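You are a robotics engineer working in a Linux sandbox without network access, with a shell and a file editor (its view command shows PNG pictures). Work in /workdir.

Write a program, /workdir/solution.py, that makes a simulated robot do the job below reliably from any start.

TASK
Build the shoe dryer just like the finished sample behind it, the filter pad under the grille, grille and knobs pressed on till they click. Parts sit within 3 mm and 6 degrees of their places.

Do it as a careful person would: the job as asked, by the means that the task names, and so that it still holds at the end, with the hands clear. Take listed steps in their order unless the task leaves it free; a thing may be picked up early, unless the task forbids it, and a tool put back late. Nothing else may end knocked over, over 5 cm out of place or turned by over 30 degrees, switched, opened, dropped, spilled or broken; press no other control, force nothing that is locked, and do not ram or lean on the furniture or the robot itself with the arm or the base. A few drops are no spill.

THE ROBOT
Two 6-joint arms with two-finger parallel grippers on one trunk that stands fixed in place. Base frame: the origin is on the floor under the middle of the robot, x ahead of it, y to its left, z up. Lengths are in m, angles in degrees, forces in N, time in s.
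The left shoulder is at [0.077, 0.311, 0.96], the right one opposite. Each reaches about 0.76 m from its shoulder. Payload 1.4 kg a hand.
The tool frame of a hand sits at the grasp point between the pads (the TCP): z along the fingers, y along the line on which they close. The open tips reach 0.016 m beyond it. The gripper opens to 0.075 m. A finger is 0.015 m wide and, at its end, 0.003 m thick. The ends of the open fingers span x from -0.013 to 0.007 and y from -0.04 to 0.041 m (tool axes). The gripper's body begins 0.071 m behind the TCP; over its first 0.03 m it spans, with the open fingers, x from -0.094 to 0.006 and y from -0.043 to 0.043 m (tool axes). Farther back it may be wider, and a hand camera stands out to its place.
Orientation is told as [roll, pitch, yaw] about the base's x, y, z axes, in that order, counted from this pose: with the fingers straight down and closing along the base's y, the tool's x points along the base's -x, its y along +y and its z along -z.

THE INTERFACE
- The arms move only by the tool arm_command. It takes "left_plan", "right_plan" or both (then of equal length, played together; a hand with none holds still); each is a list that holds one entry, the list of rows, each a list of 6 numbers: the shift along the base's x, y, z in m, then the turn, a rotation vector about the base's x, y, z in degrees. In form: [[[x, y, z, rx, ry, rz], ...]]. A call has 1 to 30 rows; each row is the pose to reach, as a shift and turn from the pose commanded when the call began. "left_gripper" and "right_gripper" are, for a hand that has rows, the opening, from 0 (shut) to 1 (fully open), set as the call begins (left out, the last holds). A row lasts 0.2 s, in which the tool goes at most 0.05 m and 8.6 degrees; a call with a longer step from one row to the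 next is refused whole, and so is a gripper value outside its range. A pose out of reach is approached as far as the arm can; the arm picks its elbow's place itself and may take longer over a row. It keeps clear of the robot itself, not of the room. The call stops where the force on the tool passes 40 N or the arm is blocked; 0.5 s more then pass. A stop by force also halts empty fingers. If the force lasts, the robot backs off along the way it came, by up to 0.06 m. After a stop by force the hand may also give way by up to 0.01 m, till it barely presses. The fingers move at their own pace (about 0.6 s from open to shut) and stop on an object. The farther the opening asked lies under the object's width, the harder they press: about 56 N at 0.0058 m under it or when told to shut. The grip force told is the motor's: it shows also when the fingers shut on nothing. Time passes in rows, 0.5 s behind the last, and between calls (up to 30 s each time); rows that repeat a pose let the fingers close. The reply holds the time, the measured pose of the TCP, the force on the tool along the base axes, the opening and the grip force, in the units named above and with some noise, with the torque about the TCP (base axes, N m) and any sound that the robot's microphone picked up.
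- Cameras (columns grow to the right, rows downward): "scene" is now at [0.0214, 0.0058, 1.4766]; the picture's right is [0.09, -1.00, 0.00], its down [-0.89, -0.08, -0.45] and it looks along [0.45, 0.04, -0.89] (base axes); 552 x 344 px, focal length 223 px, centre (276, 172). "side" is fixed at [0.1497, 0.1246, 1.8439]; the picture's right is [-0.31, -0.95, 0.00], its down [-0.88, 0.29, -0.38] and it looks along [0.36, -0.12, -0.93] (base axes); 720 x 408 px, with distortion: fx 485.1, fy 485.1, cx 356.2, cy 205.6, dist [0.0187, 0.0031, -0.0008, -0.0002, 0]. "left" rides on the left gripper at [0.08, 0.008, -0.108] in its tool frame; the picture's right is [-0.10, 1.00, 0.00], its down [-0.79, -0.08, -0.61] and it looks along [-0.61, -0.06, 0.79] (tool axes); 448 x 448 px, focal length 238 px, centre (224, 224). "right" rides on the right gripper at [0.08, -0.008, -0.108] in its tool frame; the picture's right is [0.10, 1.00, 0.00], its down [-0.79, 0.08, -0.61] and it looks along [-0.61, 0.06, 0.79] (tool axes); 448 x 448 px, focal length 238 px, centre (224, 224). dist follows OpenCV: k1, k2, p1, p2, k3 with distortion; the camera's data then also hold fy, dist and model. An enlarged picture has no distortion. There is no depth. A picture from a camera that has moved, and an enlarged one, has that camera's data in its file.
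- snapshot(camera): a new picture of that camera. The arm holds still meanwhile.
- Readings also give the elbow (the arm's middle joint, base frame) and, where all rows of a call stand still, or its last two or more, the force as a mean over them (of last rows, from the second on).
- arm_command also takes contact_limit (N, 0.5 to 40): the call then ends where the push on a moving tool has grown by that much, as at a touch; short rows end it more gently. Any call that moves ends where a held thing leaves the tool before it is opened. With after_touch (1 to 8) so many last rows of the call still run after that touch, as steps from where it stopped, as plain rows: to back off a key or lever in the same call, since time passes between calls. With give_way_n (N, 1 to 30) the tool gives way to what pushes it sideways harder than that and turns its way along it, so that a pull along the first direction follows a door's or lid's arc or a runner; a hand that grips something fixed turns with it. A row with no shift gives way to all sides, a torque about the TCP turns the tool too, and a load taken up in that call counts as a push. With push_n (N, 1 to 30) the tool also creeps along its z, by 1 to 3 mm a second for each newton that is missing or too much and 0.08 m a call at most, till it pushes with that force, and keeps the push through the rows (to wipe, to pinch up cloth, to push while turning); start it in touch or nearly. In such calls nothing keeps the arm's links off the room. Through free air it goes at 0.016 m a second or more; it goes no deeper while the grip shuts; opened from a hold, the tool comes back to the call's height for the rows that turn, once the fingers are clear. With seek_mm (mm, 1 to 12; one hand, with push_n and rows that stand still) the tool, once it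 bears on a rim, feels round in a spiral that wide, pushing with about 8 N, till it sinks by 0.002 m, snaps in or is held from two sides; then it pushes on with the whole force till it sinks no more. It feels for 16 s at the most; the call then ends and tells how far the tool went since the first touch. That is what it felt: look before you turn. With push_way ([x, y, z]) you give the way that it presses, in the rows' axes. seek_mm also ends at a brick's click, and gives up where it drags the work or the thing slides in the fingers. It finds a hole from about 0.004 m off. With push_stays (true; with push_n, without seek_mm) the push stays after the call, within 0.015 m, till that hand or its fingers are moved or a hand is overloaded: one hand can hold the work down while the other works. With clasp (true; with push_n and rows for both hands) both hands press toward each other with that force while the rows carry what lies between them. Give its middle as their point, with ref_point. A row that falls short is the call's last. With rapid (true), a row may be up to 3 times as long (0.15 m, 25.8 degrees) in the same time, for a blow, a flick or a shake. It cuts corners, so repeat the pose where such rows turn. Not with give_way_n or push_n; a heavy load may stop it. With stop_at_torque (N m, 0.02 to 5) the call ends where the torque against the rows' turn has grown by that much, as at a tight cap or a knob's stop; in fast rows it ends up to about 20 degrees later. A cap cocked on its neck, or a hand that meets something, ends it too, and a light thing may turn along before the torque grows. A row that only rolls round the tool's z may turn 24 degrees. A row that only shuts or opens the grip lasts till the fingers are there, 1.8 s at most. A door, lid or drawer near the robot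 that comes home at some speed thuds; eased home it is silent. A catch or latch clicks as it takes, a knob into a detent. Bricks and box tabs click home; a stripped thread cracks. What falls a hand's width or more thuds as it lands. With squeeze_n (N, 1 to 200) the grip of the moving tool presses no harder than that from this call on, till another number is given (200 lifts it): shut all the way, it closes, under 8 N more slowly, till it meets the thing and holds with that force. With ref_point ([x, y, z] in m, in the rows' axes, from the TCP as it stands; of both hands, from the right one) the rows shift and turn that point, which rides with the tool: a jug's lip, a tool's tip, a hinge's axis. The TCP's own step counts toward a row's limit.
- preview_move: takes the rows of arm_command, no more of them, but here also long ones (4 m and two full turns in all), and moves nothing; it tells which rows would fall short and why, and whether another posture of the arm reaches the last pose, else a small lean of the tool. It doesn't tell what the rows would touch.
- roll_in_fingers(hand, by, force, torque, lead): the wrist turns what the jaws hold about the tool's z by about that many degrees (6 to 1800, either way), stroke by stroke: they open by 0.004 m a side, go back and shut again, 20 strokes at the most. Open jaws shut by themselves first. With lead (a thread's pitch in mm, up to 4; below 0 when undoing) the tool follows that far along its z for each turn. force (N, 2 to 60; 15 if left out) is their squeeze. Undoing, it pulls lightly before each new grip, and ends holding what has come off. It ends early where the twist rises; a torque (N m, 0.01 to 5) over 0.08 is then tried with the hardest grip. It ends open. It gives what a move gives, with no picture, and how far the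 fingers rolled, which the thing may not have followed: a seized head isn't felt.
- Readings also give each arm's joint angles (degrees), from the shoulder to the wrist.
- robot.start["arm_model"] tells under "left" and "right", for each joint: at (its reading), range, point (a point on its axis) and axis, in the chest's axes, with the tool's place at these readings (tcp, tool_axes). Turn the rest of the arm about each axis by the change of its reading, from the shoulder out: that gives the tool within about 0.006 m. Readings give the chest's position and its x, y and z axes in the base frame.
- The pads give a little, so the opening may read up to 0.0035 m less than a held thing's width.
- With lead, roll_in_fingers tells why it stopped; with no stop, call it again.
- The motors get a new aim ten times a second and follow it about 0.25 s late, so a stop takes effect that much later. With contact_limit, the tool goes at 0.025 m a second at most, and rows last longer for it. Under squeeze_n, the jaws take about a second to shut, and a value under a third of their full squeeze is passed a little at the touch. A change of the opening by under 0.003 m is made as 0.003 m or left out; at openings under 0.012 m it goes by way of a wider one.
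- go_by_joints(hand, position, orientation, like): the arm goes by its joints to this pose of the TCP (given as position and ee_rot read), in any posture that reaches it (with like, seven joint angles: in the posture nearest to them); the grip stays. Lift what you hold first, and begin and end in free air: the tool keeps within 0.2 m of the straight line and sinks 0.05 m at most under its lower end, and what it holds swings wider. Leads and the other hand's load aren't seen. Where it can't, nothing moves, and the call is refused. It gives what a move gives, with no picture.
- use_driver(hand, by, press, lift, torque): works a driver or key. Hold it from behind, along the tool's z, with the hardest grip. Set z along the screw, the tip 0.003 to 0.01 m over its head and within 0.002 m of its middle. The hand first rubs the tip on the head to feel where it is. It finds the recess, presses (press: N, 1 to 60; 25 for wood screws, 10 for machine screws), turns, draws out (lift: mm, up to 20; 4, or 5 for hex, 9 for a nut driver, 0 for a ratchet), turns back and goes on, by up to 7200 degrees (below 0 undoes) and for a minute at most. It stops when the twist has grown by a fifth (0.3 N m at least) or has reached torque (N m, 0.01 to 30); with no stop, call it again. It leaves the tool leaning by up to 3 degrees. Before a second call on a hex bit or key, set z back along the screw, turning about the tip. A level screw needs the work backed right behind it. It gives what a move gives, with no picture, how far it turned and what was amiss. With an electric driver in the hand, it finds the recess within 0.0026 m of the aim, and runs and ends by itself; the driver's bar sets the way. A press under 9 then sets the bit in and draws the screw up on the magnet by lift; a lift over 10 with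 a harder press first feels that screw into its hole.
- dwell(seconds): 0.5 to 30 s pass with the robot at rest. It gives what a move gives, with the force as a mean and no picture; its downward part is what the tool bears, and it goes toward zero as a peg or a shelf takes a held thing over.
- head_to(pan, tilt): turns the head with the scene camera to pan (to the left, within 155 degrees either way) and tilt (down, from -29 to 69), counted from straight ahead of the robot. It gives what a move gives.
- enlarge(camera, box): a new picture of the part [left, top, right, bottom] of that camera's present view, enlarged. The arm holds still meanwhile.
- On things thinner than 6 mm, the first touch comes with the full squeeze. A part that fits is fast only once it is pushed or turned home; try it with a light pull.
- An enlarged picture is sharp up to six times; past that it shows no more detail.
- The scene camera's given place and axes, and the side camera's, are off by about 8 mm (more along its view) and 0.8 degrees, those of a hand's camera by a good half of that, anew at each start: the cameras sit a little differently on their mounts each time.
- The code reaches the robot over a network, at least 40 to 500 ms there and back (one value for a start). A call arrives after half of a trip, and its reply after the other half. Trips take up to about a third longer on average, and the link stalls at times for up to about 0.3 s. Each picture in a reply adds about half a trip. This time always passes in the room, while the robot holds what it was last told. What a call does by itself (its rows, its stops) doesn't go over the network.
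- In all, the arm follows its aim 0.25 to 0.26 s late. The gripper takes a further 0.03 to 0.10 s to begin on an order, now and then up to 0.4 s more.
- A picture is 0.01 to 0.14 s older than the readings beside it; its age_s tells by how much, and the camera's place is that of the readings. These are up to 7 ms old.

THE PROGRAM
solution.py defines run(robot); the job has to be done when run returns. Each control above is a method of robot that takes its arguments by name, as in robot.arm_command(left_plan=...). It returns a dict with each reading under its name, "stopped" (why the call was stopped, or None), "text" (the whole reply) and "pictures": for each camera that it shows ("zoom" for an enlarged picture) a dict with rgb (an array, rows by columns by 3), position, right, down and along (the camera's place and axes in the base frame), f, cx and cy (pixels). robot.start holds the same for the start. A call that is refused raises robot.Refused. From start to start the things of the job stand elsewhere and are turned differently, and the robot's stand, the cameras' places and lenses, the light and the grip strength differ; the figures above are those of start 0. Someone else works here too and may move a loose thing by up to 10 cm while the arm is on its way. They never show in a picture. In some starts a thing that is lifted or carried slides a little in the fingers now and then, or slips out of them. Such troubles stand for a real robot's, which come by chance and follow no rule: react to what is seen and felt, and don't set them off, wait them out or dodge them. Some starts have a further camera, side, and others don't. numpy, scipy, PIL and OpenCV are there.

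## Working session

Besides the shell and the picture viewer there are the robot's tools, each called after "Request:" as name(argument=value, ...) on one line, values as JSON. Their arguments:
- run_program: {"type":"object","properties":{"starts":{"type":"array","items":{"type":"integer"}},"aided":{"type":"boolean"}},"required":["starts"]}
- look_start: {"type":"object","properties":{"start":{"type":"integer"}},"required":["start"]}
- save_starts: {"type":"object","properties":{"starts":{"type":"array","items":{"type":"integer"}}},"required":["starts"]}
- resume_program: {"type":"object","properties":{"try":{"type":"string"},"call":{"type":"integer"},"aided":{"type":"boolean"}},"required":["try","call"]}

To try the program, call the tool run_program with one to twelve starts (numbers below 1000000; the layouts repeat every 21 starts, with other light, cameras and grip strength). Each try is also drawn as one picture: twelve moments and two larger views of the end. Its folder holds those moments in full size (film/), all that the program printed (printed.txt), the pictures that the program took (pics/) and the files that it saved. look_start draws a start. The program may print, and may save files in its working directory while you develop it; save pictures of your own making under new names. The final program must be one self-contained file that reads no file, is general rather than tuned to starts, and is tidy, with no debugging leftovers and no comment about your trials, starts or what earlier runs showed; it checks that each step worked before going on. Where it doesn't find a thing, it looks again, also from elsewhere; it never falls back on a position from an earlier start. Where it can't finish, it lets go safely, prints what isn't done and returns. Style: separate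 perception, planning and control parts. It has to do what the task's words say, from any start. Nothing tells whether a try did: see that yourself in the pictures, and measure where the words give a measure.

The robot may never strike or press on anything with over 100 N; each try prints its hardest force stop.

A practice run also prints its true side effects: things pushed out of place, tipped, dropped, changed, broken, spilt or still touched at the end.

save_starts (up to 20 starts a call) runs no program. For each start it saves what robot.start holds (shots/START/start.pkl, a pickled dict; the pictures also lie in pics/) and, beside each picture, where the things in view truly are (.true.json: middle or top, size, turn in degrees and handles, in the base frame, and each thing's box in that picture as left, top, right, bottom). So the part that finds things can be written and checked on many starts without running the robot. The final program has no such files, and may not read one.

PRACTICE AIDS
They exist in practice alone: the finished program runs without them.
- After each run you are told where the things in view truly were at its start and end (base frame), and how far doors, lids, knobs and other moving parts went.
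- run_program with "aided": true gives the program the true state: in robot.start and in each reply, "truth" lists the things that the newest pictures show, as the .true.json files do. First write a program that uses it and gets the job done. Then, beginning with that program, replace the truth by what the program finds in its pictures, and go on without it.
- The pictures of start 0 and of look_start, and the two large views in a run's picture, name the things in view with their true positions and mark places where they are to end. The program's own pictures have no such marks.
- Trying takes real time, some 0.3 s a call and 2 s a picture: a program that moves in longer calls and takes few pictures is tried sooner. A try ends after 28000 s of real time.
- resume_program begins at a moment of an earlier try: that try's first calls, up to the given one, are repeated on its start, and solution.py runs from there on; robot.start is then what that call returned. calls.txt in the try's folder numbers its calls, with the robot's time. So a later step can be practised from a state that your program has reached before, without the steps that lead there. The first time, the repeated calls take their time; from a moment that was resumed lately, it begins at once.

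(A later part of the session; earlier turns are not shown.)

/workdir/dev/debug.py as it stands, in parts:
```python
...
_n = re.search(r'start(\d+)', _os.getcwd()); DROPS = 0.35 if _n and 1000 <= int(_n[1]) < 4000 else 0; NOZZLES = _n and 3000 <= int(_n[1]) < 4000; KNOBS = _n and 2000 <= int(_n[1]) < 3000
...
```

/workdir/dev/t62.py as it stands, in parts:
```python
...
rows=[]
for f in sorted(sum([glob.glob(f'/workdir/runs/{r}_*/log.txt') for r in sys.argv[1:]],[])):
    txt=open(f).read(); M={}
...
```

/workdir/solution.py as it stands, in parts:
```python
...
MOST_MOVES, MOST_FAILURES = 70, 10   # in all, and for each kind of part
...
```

View /workdir/v/a.png

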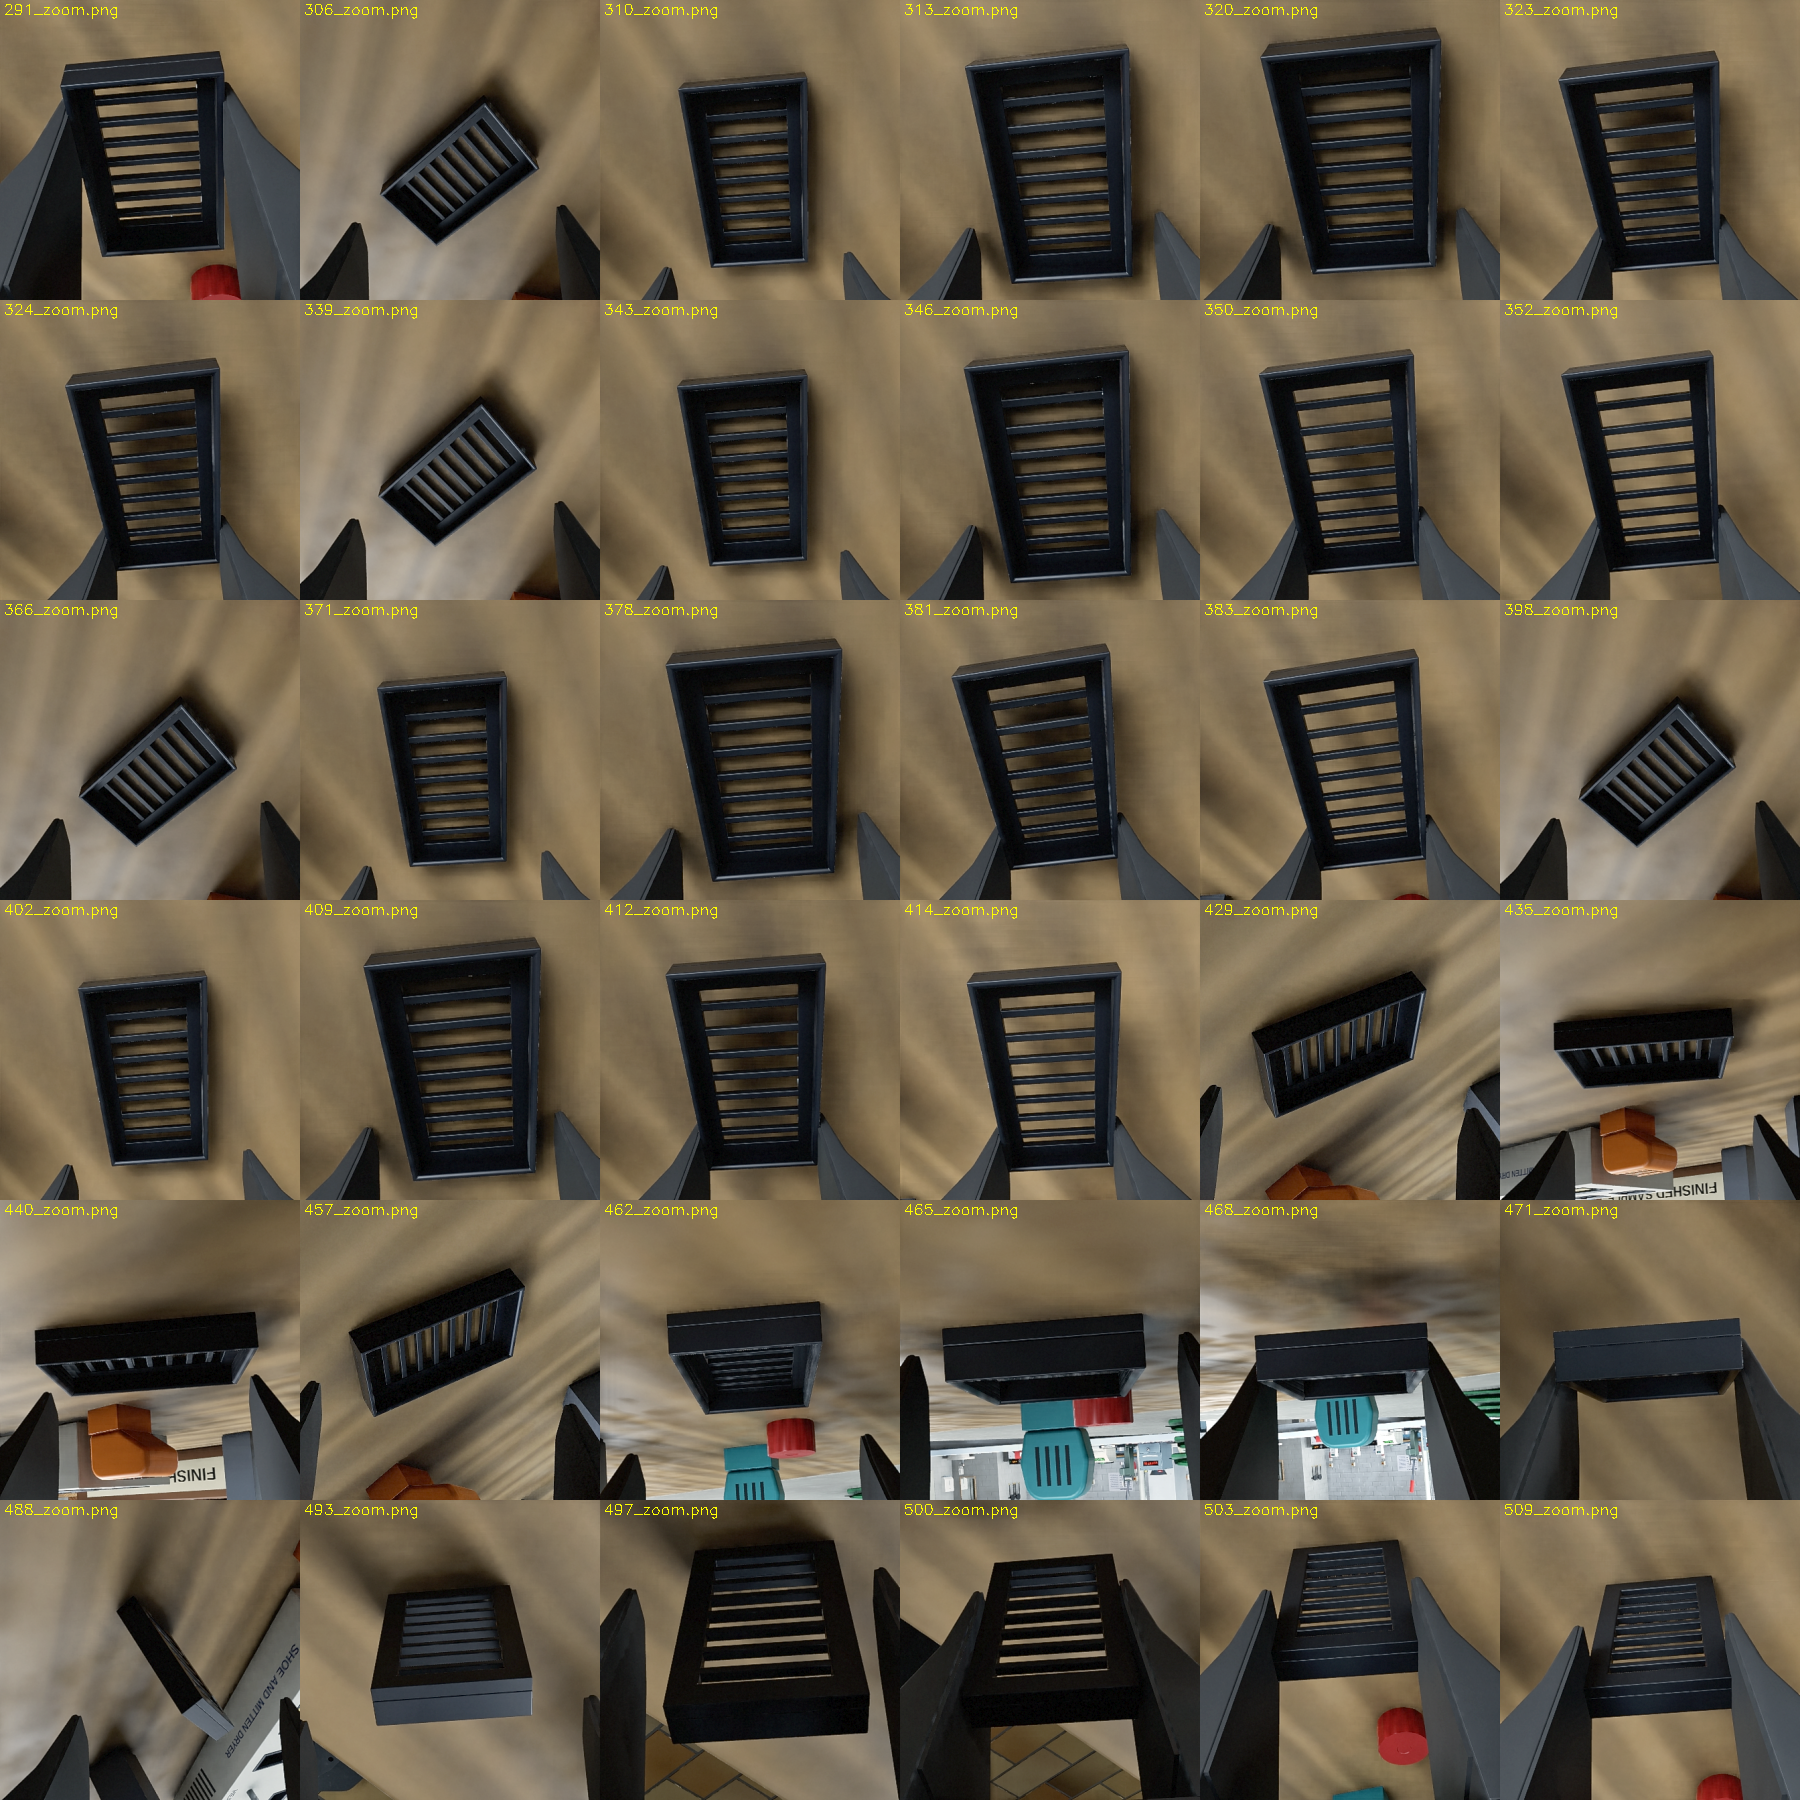

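```bash
cd /workdir && cat dev/build.sh && cat > dev/x1.py <<'E'
if _n and int(_n[1]) == 119: MOST_MOVES = 16
E
dev/build.sh dbg dev/x1.py; tail -3 solution.py; grep -h 'filter grille.* w 72' runs/0[34]*/log.txt | wc -l; grep -h -A12 'filter grille.* w 72' runs/0[34]*/log.txt | grep Setback | sort | cut -d' ' -f2- | sort | uniq -c;  grep -l 'filter grille.* w 72' runs/0[34]*/log.txt | sed 's/.*start//; s/\/log.txt//' | awk '{print $1%21}' | sort -n | uniq -c | tr '\n' ' '
```

```text
#!/bin/bash
# build.sh [clean]  -> /workdir/solution.py
cd /workdir
cat src/[a-z]_*.py > solution.py
[ "$1" = clean ] || cat dev/debug.py >> solution.py
[ -n "$2" ] && cat "$2" >> solution.py
python3 -c "import solution" && wc -l solution.py
2733 solution.py
    except Exception: _p(_tb.format_exc()); print('CRASH', _tb.format_exc()[-500:])
    finally: import resource; print(f"end t={self.link.reply['t']:.0f} real={_time.time() - _S['t0']:.0f} cpu={_time.process_time():.0f} {resource.getrusage(0).ru_maxrss // 1000}MB"); _p('forces', np.percentile(_S['F'], [50, 90, 99, 100]))
if _n and int(_n[1]) == 119: MOST_MOVES = 16
12
      1 >> Setback: the filter grille isn't where it was.
      1 >> Setback: the left arm was stopped (stopped in row 5 (left hand): the arm was blocked; the commanded pose is now the measured one).
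      4 7       2 12       6 14 
```

Request:
run_program(starts=[119,112,133,138,140,161], aided=true)

```text
start 119: the program ran to its end; ended at 1200 s after 748 calls; force stops 0; side effects: sd nozzle2 on the floor; picture: runs/045_start119/film.png
truly, at the start (base frame, m): long duct middle [0.534, 0.258, 0.807], turned 27.0 degrees; long duct middle [0.492, -0.115, 0.807], turned -114.0 degrees; short duct middle [0.756, 0.151, 0.787], turned -85.0 degrees; short duct middle [0.47, -0.047, 0.787], turned 48.0 degrees; shoe nozzle middle [0.783, -0.239, 0.763], turned -56.0 degrees; shoe nozzle middle [0.563, 0.149, 0.763], turned -175.0 degrees; mitten nozzle middle [0.578, 0.38, 0.769], turned 163.0 degrees; mitten nozzle middle [0.693, -0.255, 0.769], turned -91.0 degrees; filter pad middle [0.47, -0.193, 0.749], turned 143.0 degrees; cedar block middle [0.544, -0.346, 0.762], turned 106.0 degrees; filter grille middle [0.461, 0.044, 0.746], turned -21.0 degrees; heat knob middle [0.519, 0.329, 0.749], turned 29.0 degrees; timer knob middle [0.533, -0.419, 0.749], turned -145.0 degrees
truly, at the end (base frame, m): long duct middle [0.65, 0.073, 0.837], turned 89.0 degrees; long duct middle [0.65, 0.011, 0.837], turned -90.0 degrees; short duct middle [0.65, -0.113, 0.817], turned -90.0 degrees; short duct middle [0.65, -0.051, 0.817], turned 90.0 degrees; shoe nozzle middle [0.721, -0.27, 0.755], turned -59.0 degrees; shoe nozzle middle [0.64, 0.073, 0.913], turned -91.0 degrees; mitten nozzle middle [0.434, -0.346, 0.012], turned 131.0 degrees; mitten nozzle middle [0.651, -0.051, 0.879], turned -90.0 degrees; filter pad middle [0.588, 0.05, 0.779], turned 90.0 degrees; cedar block middle [0.589, -0.02, 0.792], turned 90.0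 degrees; filter grille middle [0.588, 0.05, 0.796], turned 90.0 degrees; heat knob middle [0.588, -0.068, 0.8], turned 16.0 degrees; timer knob middle [0.588, -0.118, 0.8], turned -101.0 degrees
[748] end t=1199 real=946 cpu=75 340MB
[748] Not done: mitten nozzle, shoe nozzle.

start 112: the program ran to its end; ended at 1247 s after 779 calls; force stops 0; side effects: none; picture: runs/045_start112/film.png
truly, at the start (base frame, m): long duct middle [0.678, 0.13, 0.807], turned 3.0 degrees; long duct middle [0.476, -0.239, 0.807], turned -57.0 degrees; short duct middle [0.5, -0.039, 0.787], turned -170.0 degrees; short duct middle [0.476, -0.587, 0.787], turned 136.0 degrees; shoe nozzle middle [0.646, -0.448, 0.763], turned -75.0 degrees; shoe nozzle middle [0.533, 0.125, 0.763], turned 63.0 degrees; mitten nozzle middle [0.409, -0.186, 0.769], turned -127.0 degrees; mitten nozzle middle [0.557, -0.465, 0.769], turned 88.0 degrees; filter pad middle [0.57, -0.395, 0.749], turned -121.0 degrees; cedar block middle [0.484, -0.31, 0.762], turned -50.0 degrees; filter grille middle [0.459, -0.118, 0.746], turned -1.0 degrees; heat knob middle [0.57, 0.061, 0.749], turned -97.0 degrees; timer knob middle [0.477, -0.518, 0.749], turned 89.0 degrees
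truly, at the end (base frame, m): long duct middle [0.65, -0.089, 0.837], turned -90.0 degrees; long duct middle [0.65, -0.027, 0.837], turned -90.0 degrees; short duct middle [0.65, -0.213, 0.817], turned 90.0 degrees; short duct middle [0.65, -0.151, 0.817], turned 90.0 degrees; shoe nozzle middle [0.64, -0.027, 0.913], turned -90.0 degrees; shoe nozzle middle [0.64, -0.088, 0.913], turned -90.0 degrees; mitten nozzle middle [0.65, -0.151, 0.879], turned -90.0 degrees; mitten nozzle middle [0.651, -0.213, 0.879], turned 90.0 degrees; filter pad middle [0.588, -0.05, 0.779], turned -89.0 degrees; cedar block middle [0.588, -0.12, 0.792], turned -90.0 degrees; filter grille middle [0.588, -0.05, 0.796], turned 90.0 degrees; heat knob middle [0.588, -0.168, 0.8], turned -155.0 degrees; timer knob middle [0.588, -0.218, 0.8], turned -120.0 degrees
[779] end t=1246 real=1010 cpu=96 476MB
[779] The shoe dryer is built.

start 133: the program ran to its end; ended at 1250 s after 844 calls; force stops 0; side effects: none; picture: runs/045_start133/film.png
truly, at the start (base frame, m): long duct middle [0.678, 0.13, 0.807], turned 3.0 degrees; long duct middle [0.476, -0.239, 0.807], turned -57.0 degrees; short duct middle [0.5, -0.039, 0.787], turned -170.0 degrees; short duct middle [0.476, -0.587, 0.787], turned 136.0 degrees; shoe nozzle middle [0.646, -0.448, 0.763], turned -75.0 degrees; shoe nozzle middle [0.533, 0.125, 0.763], turned 63.0 degrees; mitten nozzle middle [0.409, -0.186, 0.769], turned -127.0 degrees; mitten nozzle middle [0.557, -0.465, 0.769], turned 88.0 degrees; filter pad middle [0.57, -0.395, 0.749], turned -121.0 degrees; cedar block middle [0.484, -0.31, 0.762], turned -50.0 degrees; filter grille middle [0.459, -0.118, 0.746], turned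 -1.0 degrees; heat knob middle [0.57, 0.061, 0.749], turned -97.0 degrees; timer knob middle [0.477, -0.518, 0.749], turned 89.0 degrees; dryer base middle [0.62, -0.12, 0.771], turned -90.0 degrees
truly, at the end (base frame, m): long duct middle [0.65, -0.089, 0.837], turned -90.0 degrees; long duct middle [0.65, -0.027, 0.837], turned -90.0 degrees; short duct middle [0.65, -0.151, 0.817], turned 90.0 degrees; short duct middle [0.65, -0.213, 0.817], turned 90.0 degrees; shoe nozzle middle [0.64, -0.027, 0.913], turned -90.0 degrees; shoe nozzle middle [0.64, -0.089, 0.913], turned -90.0 degrees; mitten nozzle middle [0.65, -0.151, 0.879], turned -91.0 degrees; mitten nozzle middle [0.651, -0.212, 0.879], turned 90.0 degrees; filter pad middle [0.588, -0.05, 0.779], turned -90.0 degrees; cedar block middle [0.588, -0.12, 0.792], turned -90.0 degrees; filter grille middle [0.588, -0.05, 0.796], turned -90.0 degrees; heat knob middle [0.588, -0.168, 0.8], turned -158.0 degrees; timer knob middle [0.588, -0.218, 0.8], turned 135.0 degrees
[844] end t=1250 real=1050 cpu=83 471MB
[844] The shoe dryer is built.

start 138: the program ran to its end; ended at 1021 s after 659 calls; force stops 0; side effects: none; picture: runs/045_start138/film.png
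truly, at the start (base frame, m): long duct middle [0.468, 0.264, 0.807], turned 179.0 degrees; long duct middle [0.692, -0.334, 0.807], turned -168.0 degrees; short duct middle [0.589, 0.246, 0.787], turned -45.0 degrees; short duct middle [0.553, -0.336, 0.787], turned -11.0 degrees; shoe nozzle middle [0.419, -0.167, 0.763], turned -55.0 degrees; shoe nozzle middle [0.499, -0.021, 0.763], turned -49.0 degrees; mitten nozzle middle [0.736, 0.128, 0.769], turned -46.0 degrees; mitten nozzle middle [0.514, -0.542, 0.769], turned 108.0 degrees; filter pad middle [0.501, -0.119, 0.749], turned -67.0 degrees; cedar block middle [0.492, -0.31, 0.762], turned 98.0 degrees; filter grille middle [0.604, 0.092, 0.746], turned 97.0 degrees; heat knob middle [0.456, 0.157, 0.749], turned -67.0 degrees; timer knob middle [0.448, -0.422, 0.749], turned -70.0 degrees
truly, at the end (base frame, m): long duct middle [0.65, -0.027, 0.837], turned -89.0 degrees; long duct middle [0.65, -0.089, 0.837], turned -89.0 degrees; short duct middle [0.65, -0.213, 0.817], turned -90.0 degrees; short duct middle [0.65, -0.151, 0.817], turned 90.0 degrees; shoe nozzle middle [0.64, -0.089, 0.913], turned -89.0 degrees; shoe nozzle middle [0.64, -0.027, 0.913], turned -89.0 degrees; mitten nozzle middle [0.65, -0.213, 0.879], turned -90.0 degrees; mitten nozzle middle [0.65, -0.151, 0.879], turned 90.0 degrees; filter pad middle [0.588, -0.05, 0.779], turned -90.0 degrees; cedar block middle [0.589, -0.12, 0.792], turned 90.0 degrees; filter grille middle [0.588, -0.05, 0.796], turned 90.0 degrees; heat knob middle [0.588, -0.168, 0.8], turned -139.0 degrees; timer knob middle [0.588, -0.218, 0.8], turned -56.0 degrees
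[659] end t=1021 real=832 cpu=76 450MB
[659] The shoe dryer is built.

start 140: the program ran to its end; ended at 1191 s after 725 calls; force stops 0; side effects: none; picture: runs/045_start140/film.png
truly, at the start (base frame, m): long duct middle [0.534, 0.258, 0.807], turned 27.0 degrees; long duct middle [0.492, -0.115, 0.807], turned -114.0 degrees; short duct middle [0.756, 0.151, 0.787], turned -85.0 degrees; short duct middle [0.47, -0.047, 0.787], turned 48.0 degrees; shoe nozzle middle [0.783, -0.239, 0.763], turned -56.0 degrees; shoe nozzle middle [0.563, 0.149, 0.763], turned -175.0 degrees; mitten nozzle middle [0.578, 0.38, 0.769], turned 163.0 degrees; mitten nozzle middle [0.693, -0.255, 0.769], turned -91.0 degrees; filter pad middle [0.47, -0.193, 0.749], turned 143.0 degrees; cedar block middle [0.544, -0.346, 0.762], turned 106.0 degrees; filter grille middle [0.461, 0.044, 0.746], turned -21.0 degrees; heat knob middle [0.519, 0.329, 0.749], turned 29.0 degrees; timer knob middle [0.533, -0.419, 0.749], turned -145.0 degrees
truly, at the end (base frame, m): long duct middle [0.65, 0.073, 0.837], turned 90.0 degrees; long duct middle [0.65, 0.011, 0.837], turned -90.0 degrees; short duct middle [0.65, -0.113, 0.817], turned -90.0 degrees; short duct middle [0.65, -0.051, 0.817], turned 90.0 degrees; shoe nozzle middle [0.64, 0.012, 0.913], turned -90.0 degrees; shoe nozzle middle [0.64, 0.073, 0.913], turned -90.0 degrees; mitten nozzle middle [0.65, -0.05, 0.879], turned 90.0 degrees; mitten nozzle middle [0.65, -0.113, 0.879], turned -90.0 degrees; filter pad middle [0.588, 0.05, 0.779], turned 91.0 degrees; cedar block middle [0.588, -0.02, 0.792], turned 91.0 degrees; filter grille middle [0.588, 0.05, 0.796], turned 90.0 degrees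; heat knob middle [0.588, -0.068, 0.8], turned 31.0 degrees; timer knob middle [0.588, -0.118, 0.8], turned -113.0 degrees
[725] end t=1189 real=948 cpu=86 428MB
[725] The shoe dryer is built.

start 161: the program ran to its end; ended at 1174 s after 738 calls; force stops 0; side effects: none; picture: runs/045_start161/film.png
truly, at the start (base frame, m): long duct middle [0.534, 0.258, 0.807], turned 27.0 degrees; long duct middle [0.492, -0.115, 0.807], turned -114.0 degrees; short duct middle [0.756, 0.151, 0.787], turned -85.0 degrees; short duct middle [0.47, -0.047, 0.787], turned 48.0 degrees; shoe nozzle middle [0.783, -0.239, 0.763], turned -56.0 degrees; shoe nozzle middle [0.563, 0.149, 0.763], turned -175.0 degrees; mitten nozzle middle [0.578, 0.38, 0.769], turned 163.0 degrees; mitten nozzle middle [0.693, -0.255, 0.769], turned -91.0 degrees; filter pad middle [0.47, -0.193, 0.749], turned 143.0 degrees; cedar block middle [0.544, -0.346, 0.762], turned 106.0 degrees; filter grille middle [0.461, 0.044, 0.746], turned -21.0 degrees; heat knob middle [0.519, 0.329, 0.749], turned 29.0 degrees; timer knob middle [0.533, -0.419, 0.749], turned -145.0 degrees; dryer base middle [0.62, -0.02, 0.771], turned -90.0 degrees
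truly, at the end (base frame, m): long duct middle [0.65, 0.073, 0.837], turned 90.0 degrees; long duct middle [0.65, 0.011, 0.837], turned -90.0 degrees; short duct middle [0.65, -0.113, 0.817], turned -90.0 degrees; short duct middle [0.65, -0.051, 0.817], turned 90.0 degrees; shoe nozzle middle [0.64, 0.011, 0.913], turned -90.0 degrees; shoe nozzle middle [0.64, 0.073, 0.913], turned -90.0 degrees; mitten nozzle middle [0.65, -0.051, 0.879], turned 90.0 degrees; mitten nozzle middle [0.65, -0.112, 0.879], turned -90.0 degrees; filter pad middle [0.588, 0.05, 0.779], turned 90.0 degrees; cedar block middle [0.589, -0.02, 0.792], turned 90.0 degrees; filter grille middle [0.588, 0.05, 0.796], turned 90.0 degrees; heat knob middle [0.588, -0.068, 0.8], turned 85.0 degrees; timer knob middle [0.588, -0.118, 0.8], turned -10.0 degrees
[738] end t=1174 real=928 cpu=85 441MB
[738] The shoe dryer is built.
```

```bash
cd /workdir; grep -E 'DROP|Setback|stopped|identify|CRASH|==' runs/045_start119/log.txt | cut -c1-190; for s in 112 133 138 140 161; do echo $s; grep -E 'DROP|Setback|stopped|identify|CRASH' runs/045_start$s/log.txt | cut -c1-190; done
```

```text
[48] == filter pad right seat cost 2.2 w 60 tilt 45>45 from [465.7 -194.6 729.2] to [586.4 47.3 759.2] t=105 real=69
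[97] == filter grille left seat cost 4.4 w 72 tilt 35>35 from [459.7 42.9 729.2] to [586.4 47.3 779.2] t=168 real=122
[158] == heat knob left table cost 3.3 w 28 tilt 5>5 from [521.3 328.3 729.2] to [458.6 79.1 729.2] t=258 real=192
[184] == heat knob right seat cost 1.8 w 28 tilt 30>30 from [461. 80.1 729.2] to [584.9 -70.7 780.2] t=304 real=229
[224] == timer knob right seat cost 1.6 w 28 tilt 25>25 from [525.3 -421.2 729.1] to [584.2 -120.7 780.2] t=361 real=291
[280] == cedar block right seat cost 1.5 w 16 tilt 35>35 from [537.5 -348.9 729.2] to [585.5 -22.7 759.2] t=433 real=361
[314] == short duct right seat cost 1.5 w 32 tilt 45>45 from [466.9 -47.9 729.2] to [647. -54.5 759.2] t=479 real=398
[367] == short duct left table skewed cost 3.3 w 37 tilt 67>67 from [757. 146.3 729.2] to [474. -261.2 729.2] t=556 real=455
[392] == long duct right table cost 1.0 w 32 tilt 10>10 from [489.6 -114.8 729.2] to [456.9 -40.9 729.2] t=604 real=488
[415] == short duct right seat cost 1.3 w 32 tilt 40>40 from [479.1 -261.4 729.2] to [646.1 -116.5 759.2] t=643 real=515
[469] == mitten nozzle right seat cost 1.6 w 42 tilt 50>50 from [687.7 -259.6 729.2] to [647. -54.5 839.2] t=714 real=583
[504] == mitten nozzle left table cost 2.6 w 22 tilt 25>25 from [581.3 378.1 729.2] to [458.6 79.1 729.2] t=767 real=630
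[515] !! [] stopped in row 30 (left hand): the held thing left the tool; the commanded pose is now the measured one
[515] >> Setback: the left arm was stopped (stopped in row 30 (left hand): the held thing left the tool; the commanded pose is now the measured one).
[576] == long duct left seat cost 1.7 w 32 tilt 55>55 from [535.1 257.1 729.2] to [648.7 69.5 759.2] t=964 real=737
[648] == long duct right seat cost 2.0 w 32 tilt 60>60 from [457. -43.8 729.2] to [647.8 7.5 759.2] t=1058 real=834
[697] == shoe nozzle left seat cost 2.2 w 34 tilt 55>55 from [563.7 136.5 729.2] to [648.7 69.5 879.2] t=1126 real=892
[736] == shoe nozzle right table skewed cost 3.5 w 46 tilt 58>58 from [785.5 -238.1 729.3] to [477.2 188.9 729.2] t=1180 real=934
[739] >> Setback: the shoe nozzle isn't where it was.
112
[48] identify filter pad 0.73 at [572.8 -385.6 750.3] tilt 0 e[-3.8 1.7 0.7] t0 7s
[79] !! ['heard: thud'] stopped in row 14 (right hand): the held thing left the tool; the commanded pose is now the measured one
[79] >> Setback: the right arm was stopped (stopped in row 14 (right hand): the held thing left the tool; the commanded pose is now the measured one).
[88] identify filter pad 0.84 at [535.3 -351. 749.9] tilt 3 e[-3.6 1. 0.2] t180 1s
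[157] !! ['heard: thud'] stopped in row 10 (right hand): the held thing left the tool; the commanded pose is now the measured one
[157] >> Setback: the right arm was stopped (stopped in row 10 (right hand): the held thing left the tool; the commanded pose is now the measured one).
[167] identify filter grille 0.86 at [453.6 -113.1 746.7] tilt 1 e[-6.6 -0.5 0.] t0 2s
133
[100] >> Setback: the filter pad has shifted too far in the fingers.
138
140
161
[171] >> Setback: the heat knob isn't where it was.
[183] identify heat knob 0.95 at [426. 149.9 741.2] tilt 1 e[-2.7 3.9 2.5] t0 1s
```

```bash
cd /workdir && for d in runs/0[2-4]*_start*; do n=${d##*start}; if [ $n -lt 1000 ] && [ -f $d/log.txt ]; then c=$(grep -c 'held thing left' $d/log.txt); l=$(grep -c 'has left the fingers' $d/log.txt); [ $c -gt 0 -o $l -gt 0 ] && { echo "$d"; grep -B30 -E '!!.*held thing left|has left the fingers' $d/log.txt | grep -E '==|!!.*held|has left' | cut -c1-150 | grep -B1 -E '!!|has left'; }; fi; done; ls runs | sed 's/.*start//' | awk '$1<1000' | sort -n | uniq | wc -l
```

```text
runs/020_start3
[100] == heat knob left seat cost 1.3 w 28 tilt 0>0 from [136.4 664.7 749.2] to [438.2 403. 800.2] t=237 real=199
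[110] !! [] stopped in row 5 (left hand): the held thing left the tool; the commanded pose is now the measured one
[117] == heat knob left seat cost 1.3 w 28 tilt 0>0 from [159.1 669.9 749.2] to [438.2 403. 800.2] t=271 real=219
[127] !! ['heard: thud'] stopped in row 23 (left hand): the held thing left the tool; the commanded pose is now the measured one
runs/027_start22
[573] == long duct right seat cost 1.5 w 32 tilt 30>30 from [454.1 87.3 752.3] to [614.6 -142.6 782.2] t=1116 real=786
[584] !! [] stopped in row 6 (right hand): the held thing left the tool; the commanded pose is now the measured one
runs/030_start44
[668] == shoe nozzle right seat cost 1.2 w 34 tilt 30>30 from [381.2 143.9 734.8] to [551.4 -75.7 884.8] t=1002 real=783
[679] !! ['heard: thud'] stopped in row 17 (right hand): the held thing left the tool; the commanded pose is now the measured one
runs/045_start112
[69] == filter pad right seat cost 1.9 w 60 tilt 30>30 from [476. -415.8 740.7] to [588.1 -42. 770.7] t=158 real=108
[79] !! ['heard: thud'] stopped in row 14 (right hand): the held thing left the tool; the commanded pose is now the measured one
--
[146] == filter grille right table cost 5.5 w 44 tilt 15>15 from [460.4 -112.9 740.7] to [467.1 -414.4 740.7] t=279 real=193
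[157] !! ['heard: thud'] stopped in row 10 (right hand): the held thing left the tool; the commanded pose is now the measured one
runs/045_start119
[504] == mitten nozzle left table cost 2.6 w 22 tilt 25>25 from [581.3 378.1 729.2] to [458.6 79.1 729.2] t=767 real=630
[515] !! [] stopped in row 30 (left hand): the held thing left the tool; the commanded pose is now the measured one
78
```

```bash
cd /workdir && sed -n '/^\[504\]/,/^\[576\]/p' runs/045_start119/log.txt | cut -c1-200; ls runs/045_start119/film; sed -n '/^\[736\]/,$p' runs/045_start119/log.txt | cut -c1-200
```

```text
[504] == mitten nozzle left table cost 2.6 w 22 tilt 25>25 from [581.3 378.1 729.2] to [458.6 79.1 729.2] t=767 real=630
[507] look 0.91 moved [-1.6 -1.8 -0.5 0.1 0. 0.7] e[-0.9 -1.3 -0.5] t0 tool err 
[511] look 0.90 moved [2.1 -0.4 -2.1 0.2 -0.2 1.3] e[1.1 -1.8 -2.5] t0 tool err [3.3 -0.3 -0.4 0.2 -0.7 1.3]
[514] hold 0.83 [0.2 -0.1 -0.1 -0.7 1.6 -0.5] w 0.0211
[515] !! [] stopped in row 30 (left hand): the held thing left the tool; the commanded pose is now the measured one
[515] >> Setback: the left arm was stopped (stopped in row 30 (left hand): the held thing left the tool; the commanded pose is now the measured one).
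[516] !! ['heard: thud, thud'] None
[525] search: missing 1 found [] still ['mitten nozzle']
[527] search: missing 1 found [] still ['mitten nozzle']
[529] search: missing 1 found [] still ['mitten nozzle']
[532] search: missing 1 found [] still ['mitten nozzle']
[535] search: missing 1 found [] still ['mitten nozzle']
[538] search: missing 1 found [] still ['mitten nozzle']
[540] search: missing 1 found [] still ['mitten nozzle']
[543] search: missing 1 found [] still ['mitten nozzle']
[545] search: missing 1 found [] still ['mitten nozzle']
[548] search: missing 1 found [] still ['mitten nozzle']
[550] search: missing 1 found [] still ['mitten nozzle']
[553] search: missing 1 found [] still ['mitten nozzle']
[555] search: missing 1 found [] still ['mitten nozzle']
[558] search: missing 1 found [] still ['mitten nozzle']
[560] search: missing 1 found [] still ['mitten nozzle']
[563] search: missing 1 found [] still ['mitten nozzle']
[565] search: missing 1 found [] still ['mitten nozzle']
[568] search: missing 1 found [] still ['mitten nozzle']
[570] search: missing 1 found [] still ['mitten nozzle']
[573] search: missing 1 found [] still ['mitten nozzle']
[575] search: missing 1 found [] still ['mitten nozzle']
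[576] == long duct left seat cost 1.7 w 32 tilt 55>55 from [535.1 257.1 729.2] to [648.7 69.5 759.2] t=964 real=737
00_0s.png
01_38s.png
02_87s.png
03_139s.png
04_201s.png
05_287s.png
06_361s.png
07_508s.png
08_705s.png
09_878s.png
10_1031s.png
11_1200s.png
[736] search: missing 1 found [] still ['mitten nozzle']
[736] == shoe nozzle right table skewed cost 3.5 w 46 tilt 58>58 from [785.5 -238.1 729.3] to [477.2 188.9 729.2] t=1180 real=934
[739] look 0.39 moved [-59.3 -25.1 -1.6 0.7 -1.1 175.9] e[20.2 16.9 6.3] t56 tool err 
[739] >> Setback: the shoe nozzle isn't where it was.
[748] search: missing 2 found [('shoe nozzle', [735.0, -260.0, 740.0], np.float64(0.6))] still ['mitten nozzle']
[748] >> end t=1199 real=946 cpu=75 340MB
[748] forces [1.2 2.5 5.2 7.7]
[748] >> Not done: mitten nozzle, shoe nozzle.
```

View /workdir/runs/045_start119/film.png

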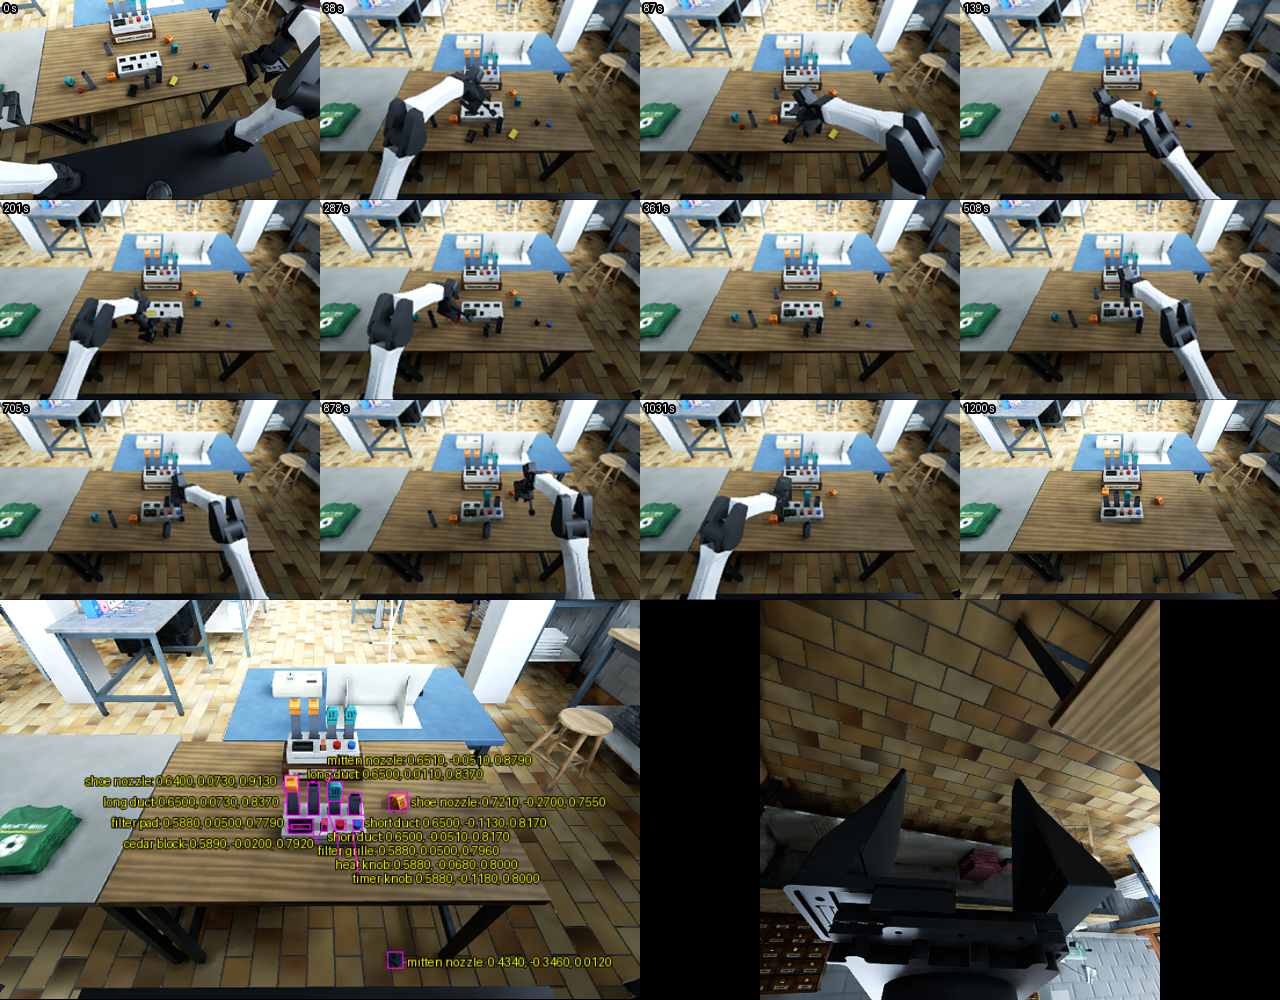

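```bash
cd /workdir && cat dev/im.py; ls runs/045_start119/ | grep -E '^d0(5[12]|7[34])'; grep -E 'force|!!' runs/045_start119/log.txt | cut -c1-200
```

```text
# im.py cols height RUN:call ...
import cv2,glob,numpy as np,sys
cols,H=int(sys.argv[1]),int(sys.argv[2]); ims=[]
for a in sys.argv[3:]:
    r,ns=a.split(':')
    for n in ns.split(','):
        for f in sorted(glob.glob(f'/workdir/runs/{r}/d{int(n):04d}_*.jpg')):
            im=cv2.imread(f); im=cv2.resize(im,(int(im.shape[1]*H/im.shape[0]),H),interpolation=cv2.INTER_AREA); cv2.putText(im,r[-4:]+':'+n,(60,14),0,.5,(0,255,255),2); ims.append(im)
rows=[np.hstack(ims[i:i+cols]) for i in range(0,len(ims),cols)]; W=max(r.shape[1] for r in rows)
cv2.imwrite('/workdir/v/a.png',np.vstack([np.pad(r,((0,0),(0,W-r.shape[1]),(0,0))) for r in rows]))
d0511_look.jpg
d0514_hold.jpg
d0525_search.jpg
d0527_search.jpg
d0529_search.jpg
d0736_search.jpg
d0739_look.jpg
d0748_search.jpg
[144] !! ['heard: snap'] None
[210] !! ['heard: snap'] None
[266] !! ['heard: snap'] None
[515] !! [] stopped in row 30 (left hand): the held thing left the tool; the commanded pose is now the measured one
[516] !! ['heard: thud, thud'] None
[748] forces [1.2 2.5 5.2 7.7]
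```

```bash
cd /workdir && python3 dev/im.py 2 500 045_start119:736,739,748,514
```

```text
(no output)
```

View /workdir/v/a.png

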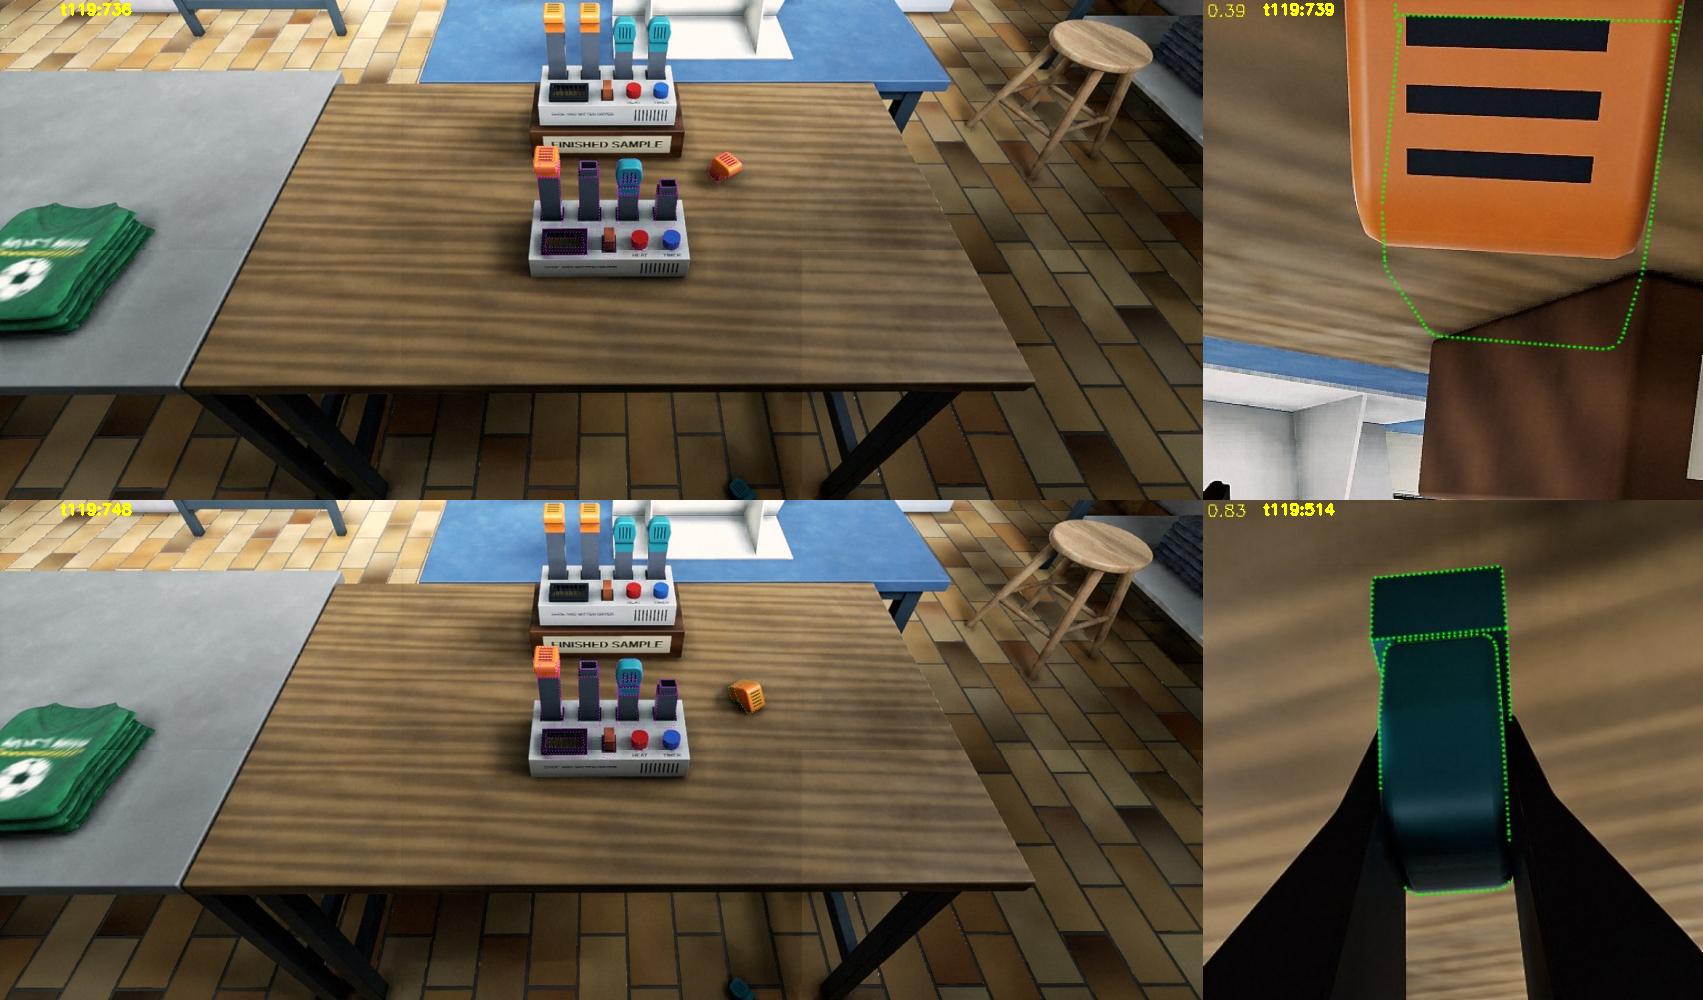

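```bash
cd /workdir/dev && cat plan_all.sh; ls; cat $(grep -o 't[0-9]*\.py' plan_all.sh | head -1)
```

```text
(OMP_NUM_THREADS=1 timeout 570 python3 t16.py $1 > /tmp/a.txt 2>&1 & OMP_NUM_THREADS=1 timeout 570 python3 t16.py $2 > /tmp/b.txt 2>&1; wait); cat /tmp/a.txt /tmp/b.txt
bases.pkl
build.sh
cams6.pkl
cams6b.pkl
common.py
debug.py
dv.py
e1.py
e2.py
e3.py
e4.py
e5.py
e6.py
e7.py
e8.py
ed.py
far.pkl
im.py
k0.py
k1.py
k2.py
k3.py
layouts.py
lg.sh
lib0.py
lib1.py
m0.py
m1.py
m10.py
m2.py
m3.py
m4.py
m5.py
m6.py
m7.py
m8.py
m9.py
mp.py
o1.txt
o2.txt
plan_all.sh
rec.py
show.py
solution_044.py
stats.py
survey.pkl
t1.py
t10.py
t11.py
t12.py
t13.py
t14.py
t15.py
t16.py
t17.py
t2.py
t20.py
t21.py
t22.py
t23.py
t24.py
t25.py
t26.py
t27.py
t3.py
t30.py
t31.py
t32.py
t33.py
t34.py
t35.py
t36.py
t37.py
t38.py
t39.py
t4.py
t40.py
t41.py
t42.py
t43.py
t44.py
t45.py
t46.py
t47.py
t48.py
t49.py
t5.py
t50.py
t51.py
t52.py
t53.py
t54.py
t55.py
t56.py
t57.py
t58.py
t59.py
t6.py
t60.py
t61.py
t62.py
t63.py
t64.py
t65.py
t66.py
t67.py
t68.py
t69.py
t7.py
t70.py
t71.py
t72.py
t73.py
t74.py
t8.py
t9.py
views7.pkl
views7b.pkl
vis0.py
wide.py
x1.py
x2.py
x3.py
x4.py
from t7 import *
import os
BASES={0:(.52,.03),2:(.52,-.12),4:(.52,-.02),6:(.52,-.02),5:(.57,-.07),1:(.57,-.17),13:(.57,-.17),7:(.62,-.12),12:(.62,-.12),8:(.47,-.27),9:(.52,.08),17:(.52,.08),10:(.52,-.07),11:(.57,-.02),14:(.62,-.02),19:(.52,.03),3:(.417,.46)}
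C=float(os.environ.get('C',0))
def scene_of(s):
    B=pickle.load(open('bases.pkl','rb'))[s];B=shift(*BASES.get(s,B[:2,3]),.79)@rot(2,(-45 if s==3 else -90)*DEG);seats=std_seats();S=B@shift(0,.29,.0695)
    sc=Scene(B,[(PLINTH,S),(BASE,S)]+[(x.kind.shape,S@x.place) for x in seats],seats)
    seen=[]
    for t in truth(s):
        if t['name'] in KINDS and not any(norm(np.array(t['centre'])-c)<.01 for c in seen):
            seen.append(t['centre']);sc.parts.append(Part(KINDS[t['name']],tpose(t)))
    sc.spots=table_spots(sc)
    M=[ArmModel(k,np.eye(4),np.arctan2(B[1,1],B[0,1])) for k in SIDES.values()]
    for m in M: m.errors[9]=C*MM; m.errors[3]=C/3.9*DEG; m.outset=np.array([(C+2.5)*MM,0])
    return sc,M
def tl(T): return round(np.degrees(np.arccos(-T[2,2].clip(-1,1)))*(1 if T[2,0]<=0 else -1))
if __name__=='__main__':
  for s in map(int,sys.argv[1:]):
    sc,M=scene_of(s);t0=time.time();out=[];bad=0
    for n in range(30):
        if not sc.open_seats: break
        m=next_move(sc,M)
        if m is None: out.append('STUCK '+str([x.kind.name for x in sc.open_seats]));break
        mod=M[m.arm];k=m.part.kind
        q=[parked(mod),mod.joints(backed_off(k,m.part.T,m.part.T@m.grasp)),mod.joints(shift(z=LIFT)@m.part.T@m.grasp),mod.joints(shift(z=LIFT+k.entry*bool(m.seat))@m.place@m.grasp),mod.joints(backed_off(k,m.place,m.place@m.grasp))]
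        r1=route(mod,q[0],q[1],hand_spheres(m.width+.02),Obstacles.of(sc))
        body=np.vstack([hand_spheres(m.width),np.c_[apply(inv(m.grasp),k.shape.skin),np.zeros(len(k.shape.skin))]])
        r2=route(mod,q[2],q[3],body,Obstacles.of(sc,[m.part]))
        out.append(f"{k.name.replace('filter ','')[:3]}{'LR'[m.arm]}{'' if m.seat else '*'}{'~' if m.skewed else ''}:{m.cost:.1f}/{tl(m.part.T@m.grasp)}>{tl(m.place@m.grasp)}"+(f'[{mod.slack(mod.joints(m.part.T@m.grasp))/DEG:.0f}]' if mod.slack(mod.joints(m.part.T@m.grasp))<8*DEG else ''))
        m.part.T=m.place
        if m.seat: m.seat.part=m.part
        r3=route(mod,q[4],q[0],hand_spheres(m.width+.008),Obstacles.of(sc))
        if any(r is None for r in(r1,r2,r3)): out[-1]+=' NOROUTE'+str([r is None for r in(r1,r2,r3)])
    print(s,len(sc.parts),f'{time.time()-t0:.0f}s',len(out),' '.join(out),flush=True)
```

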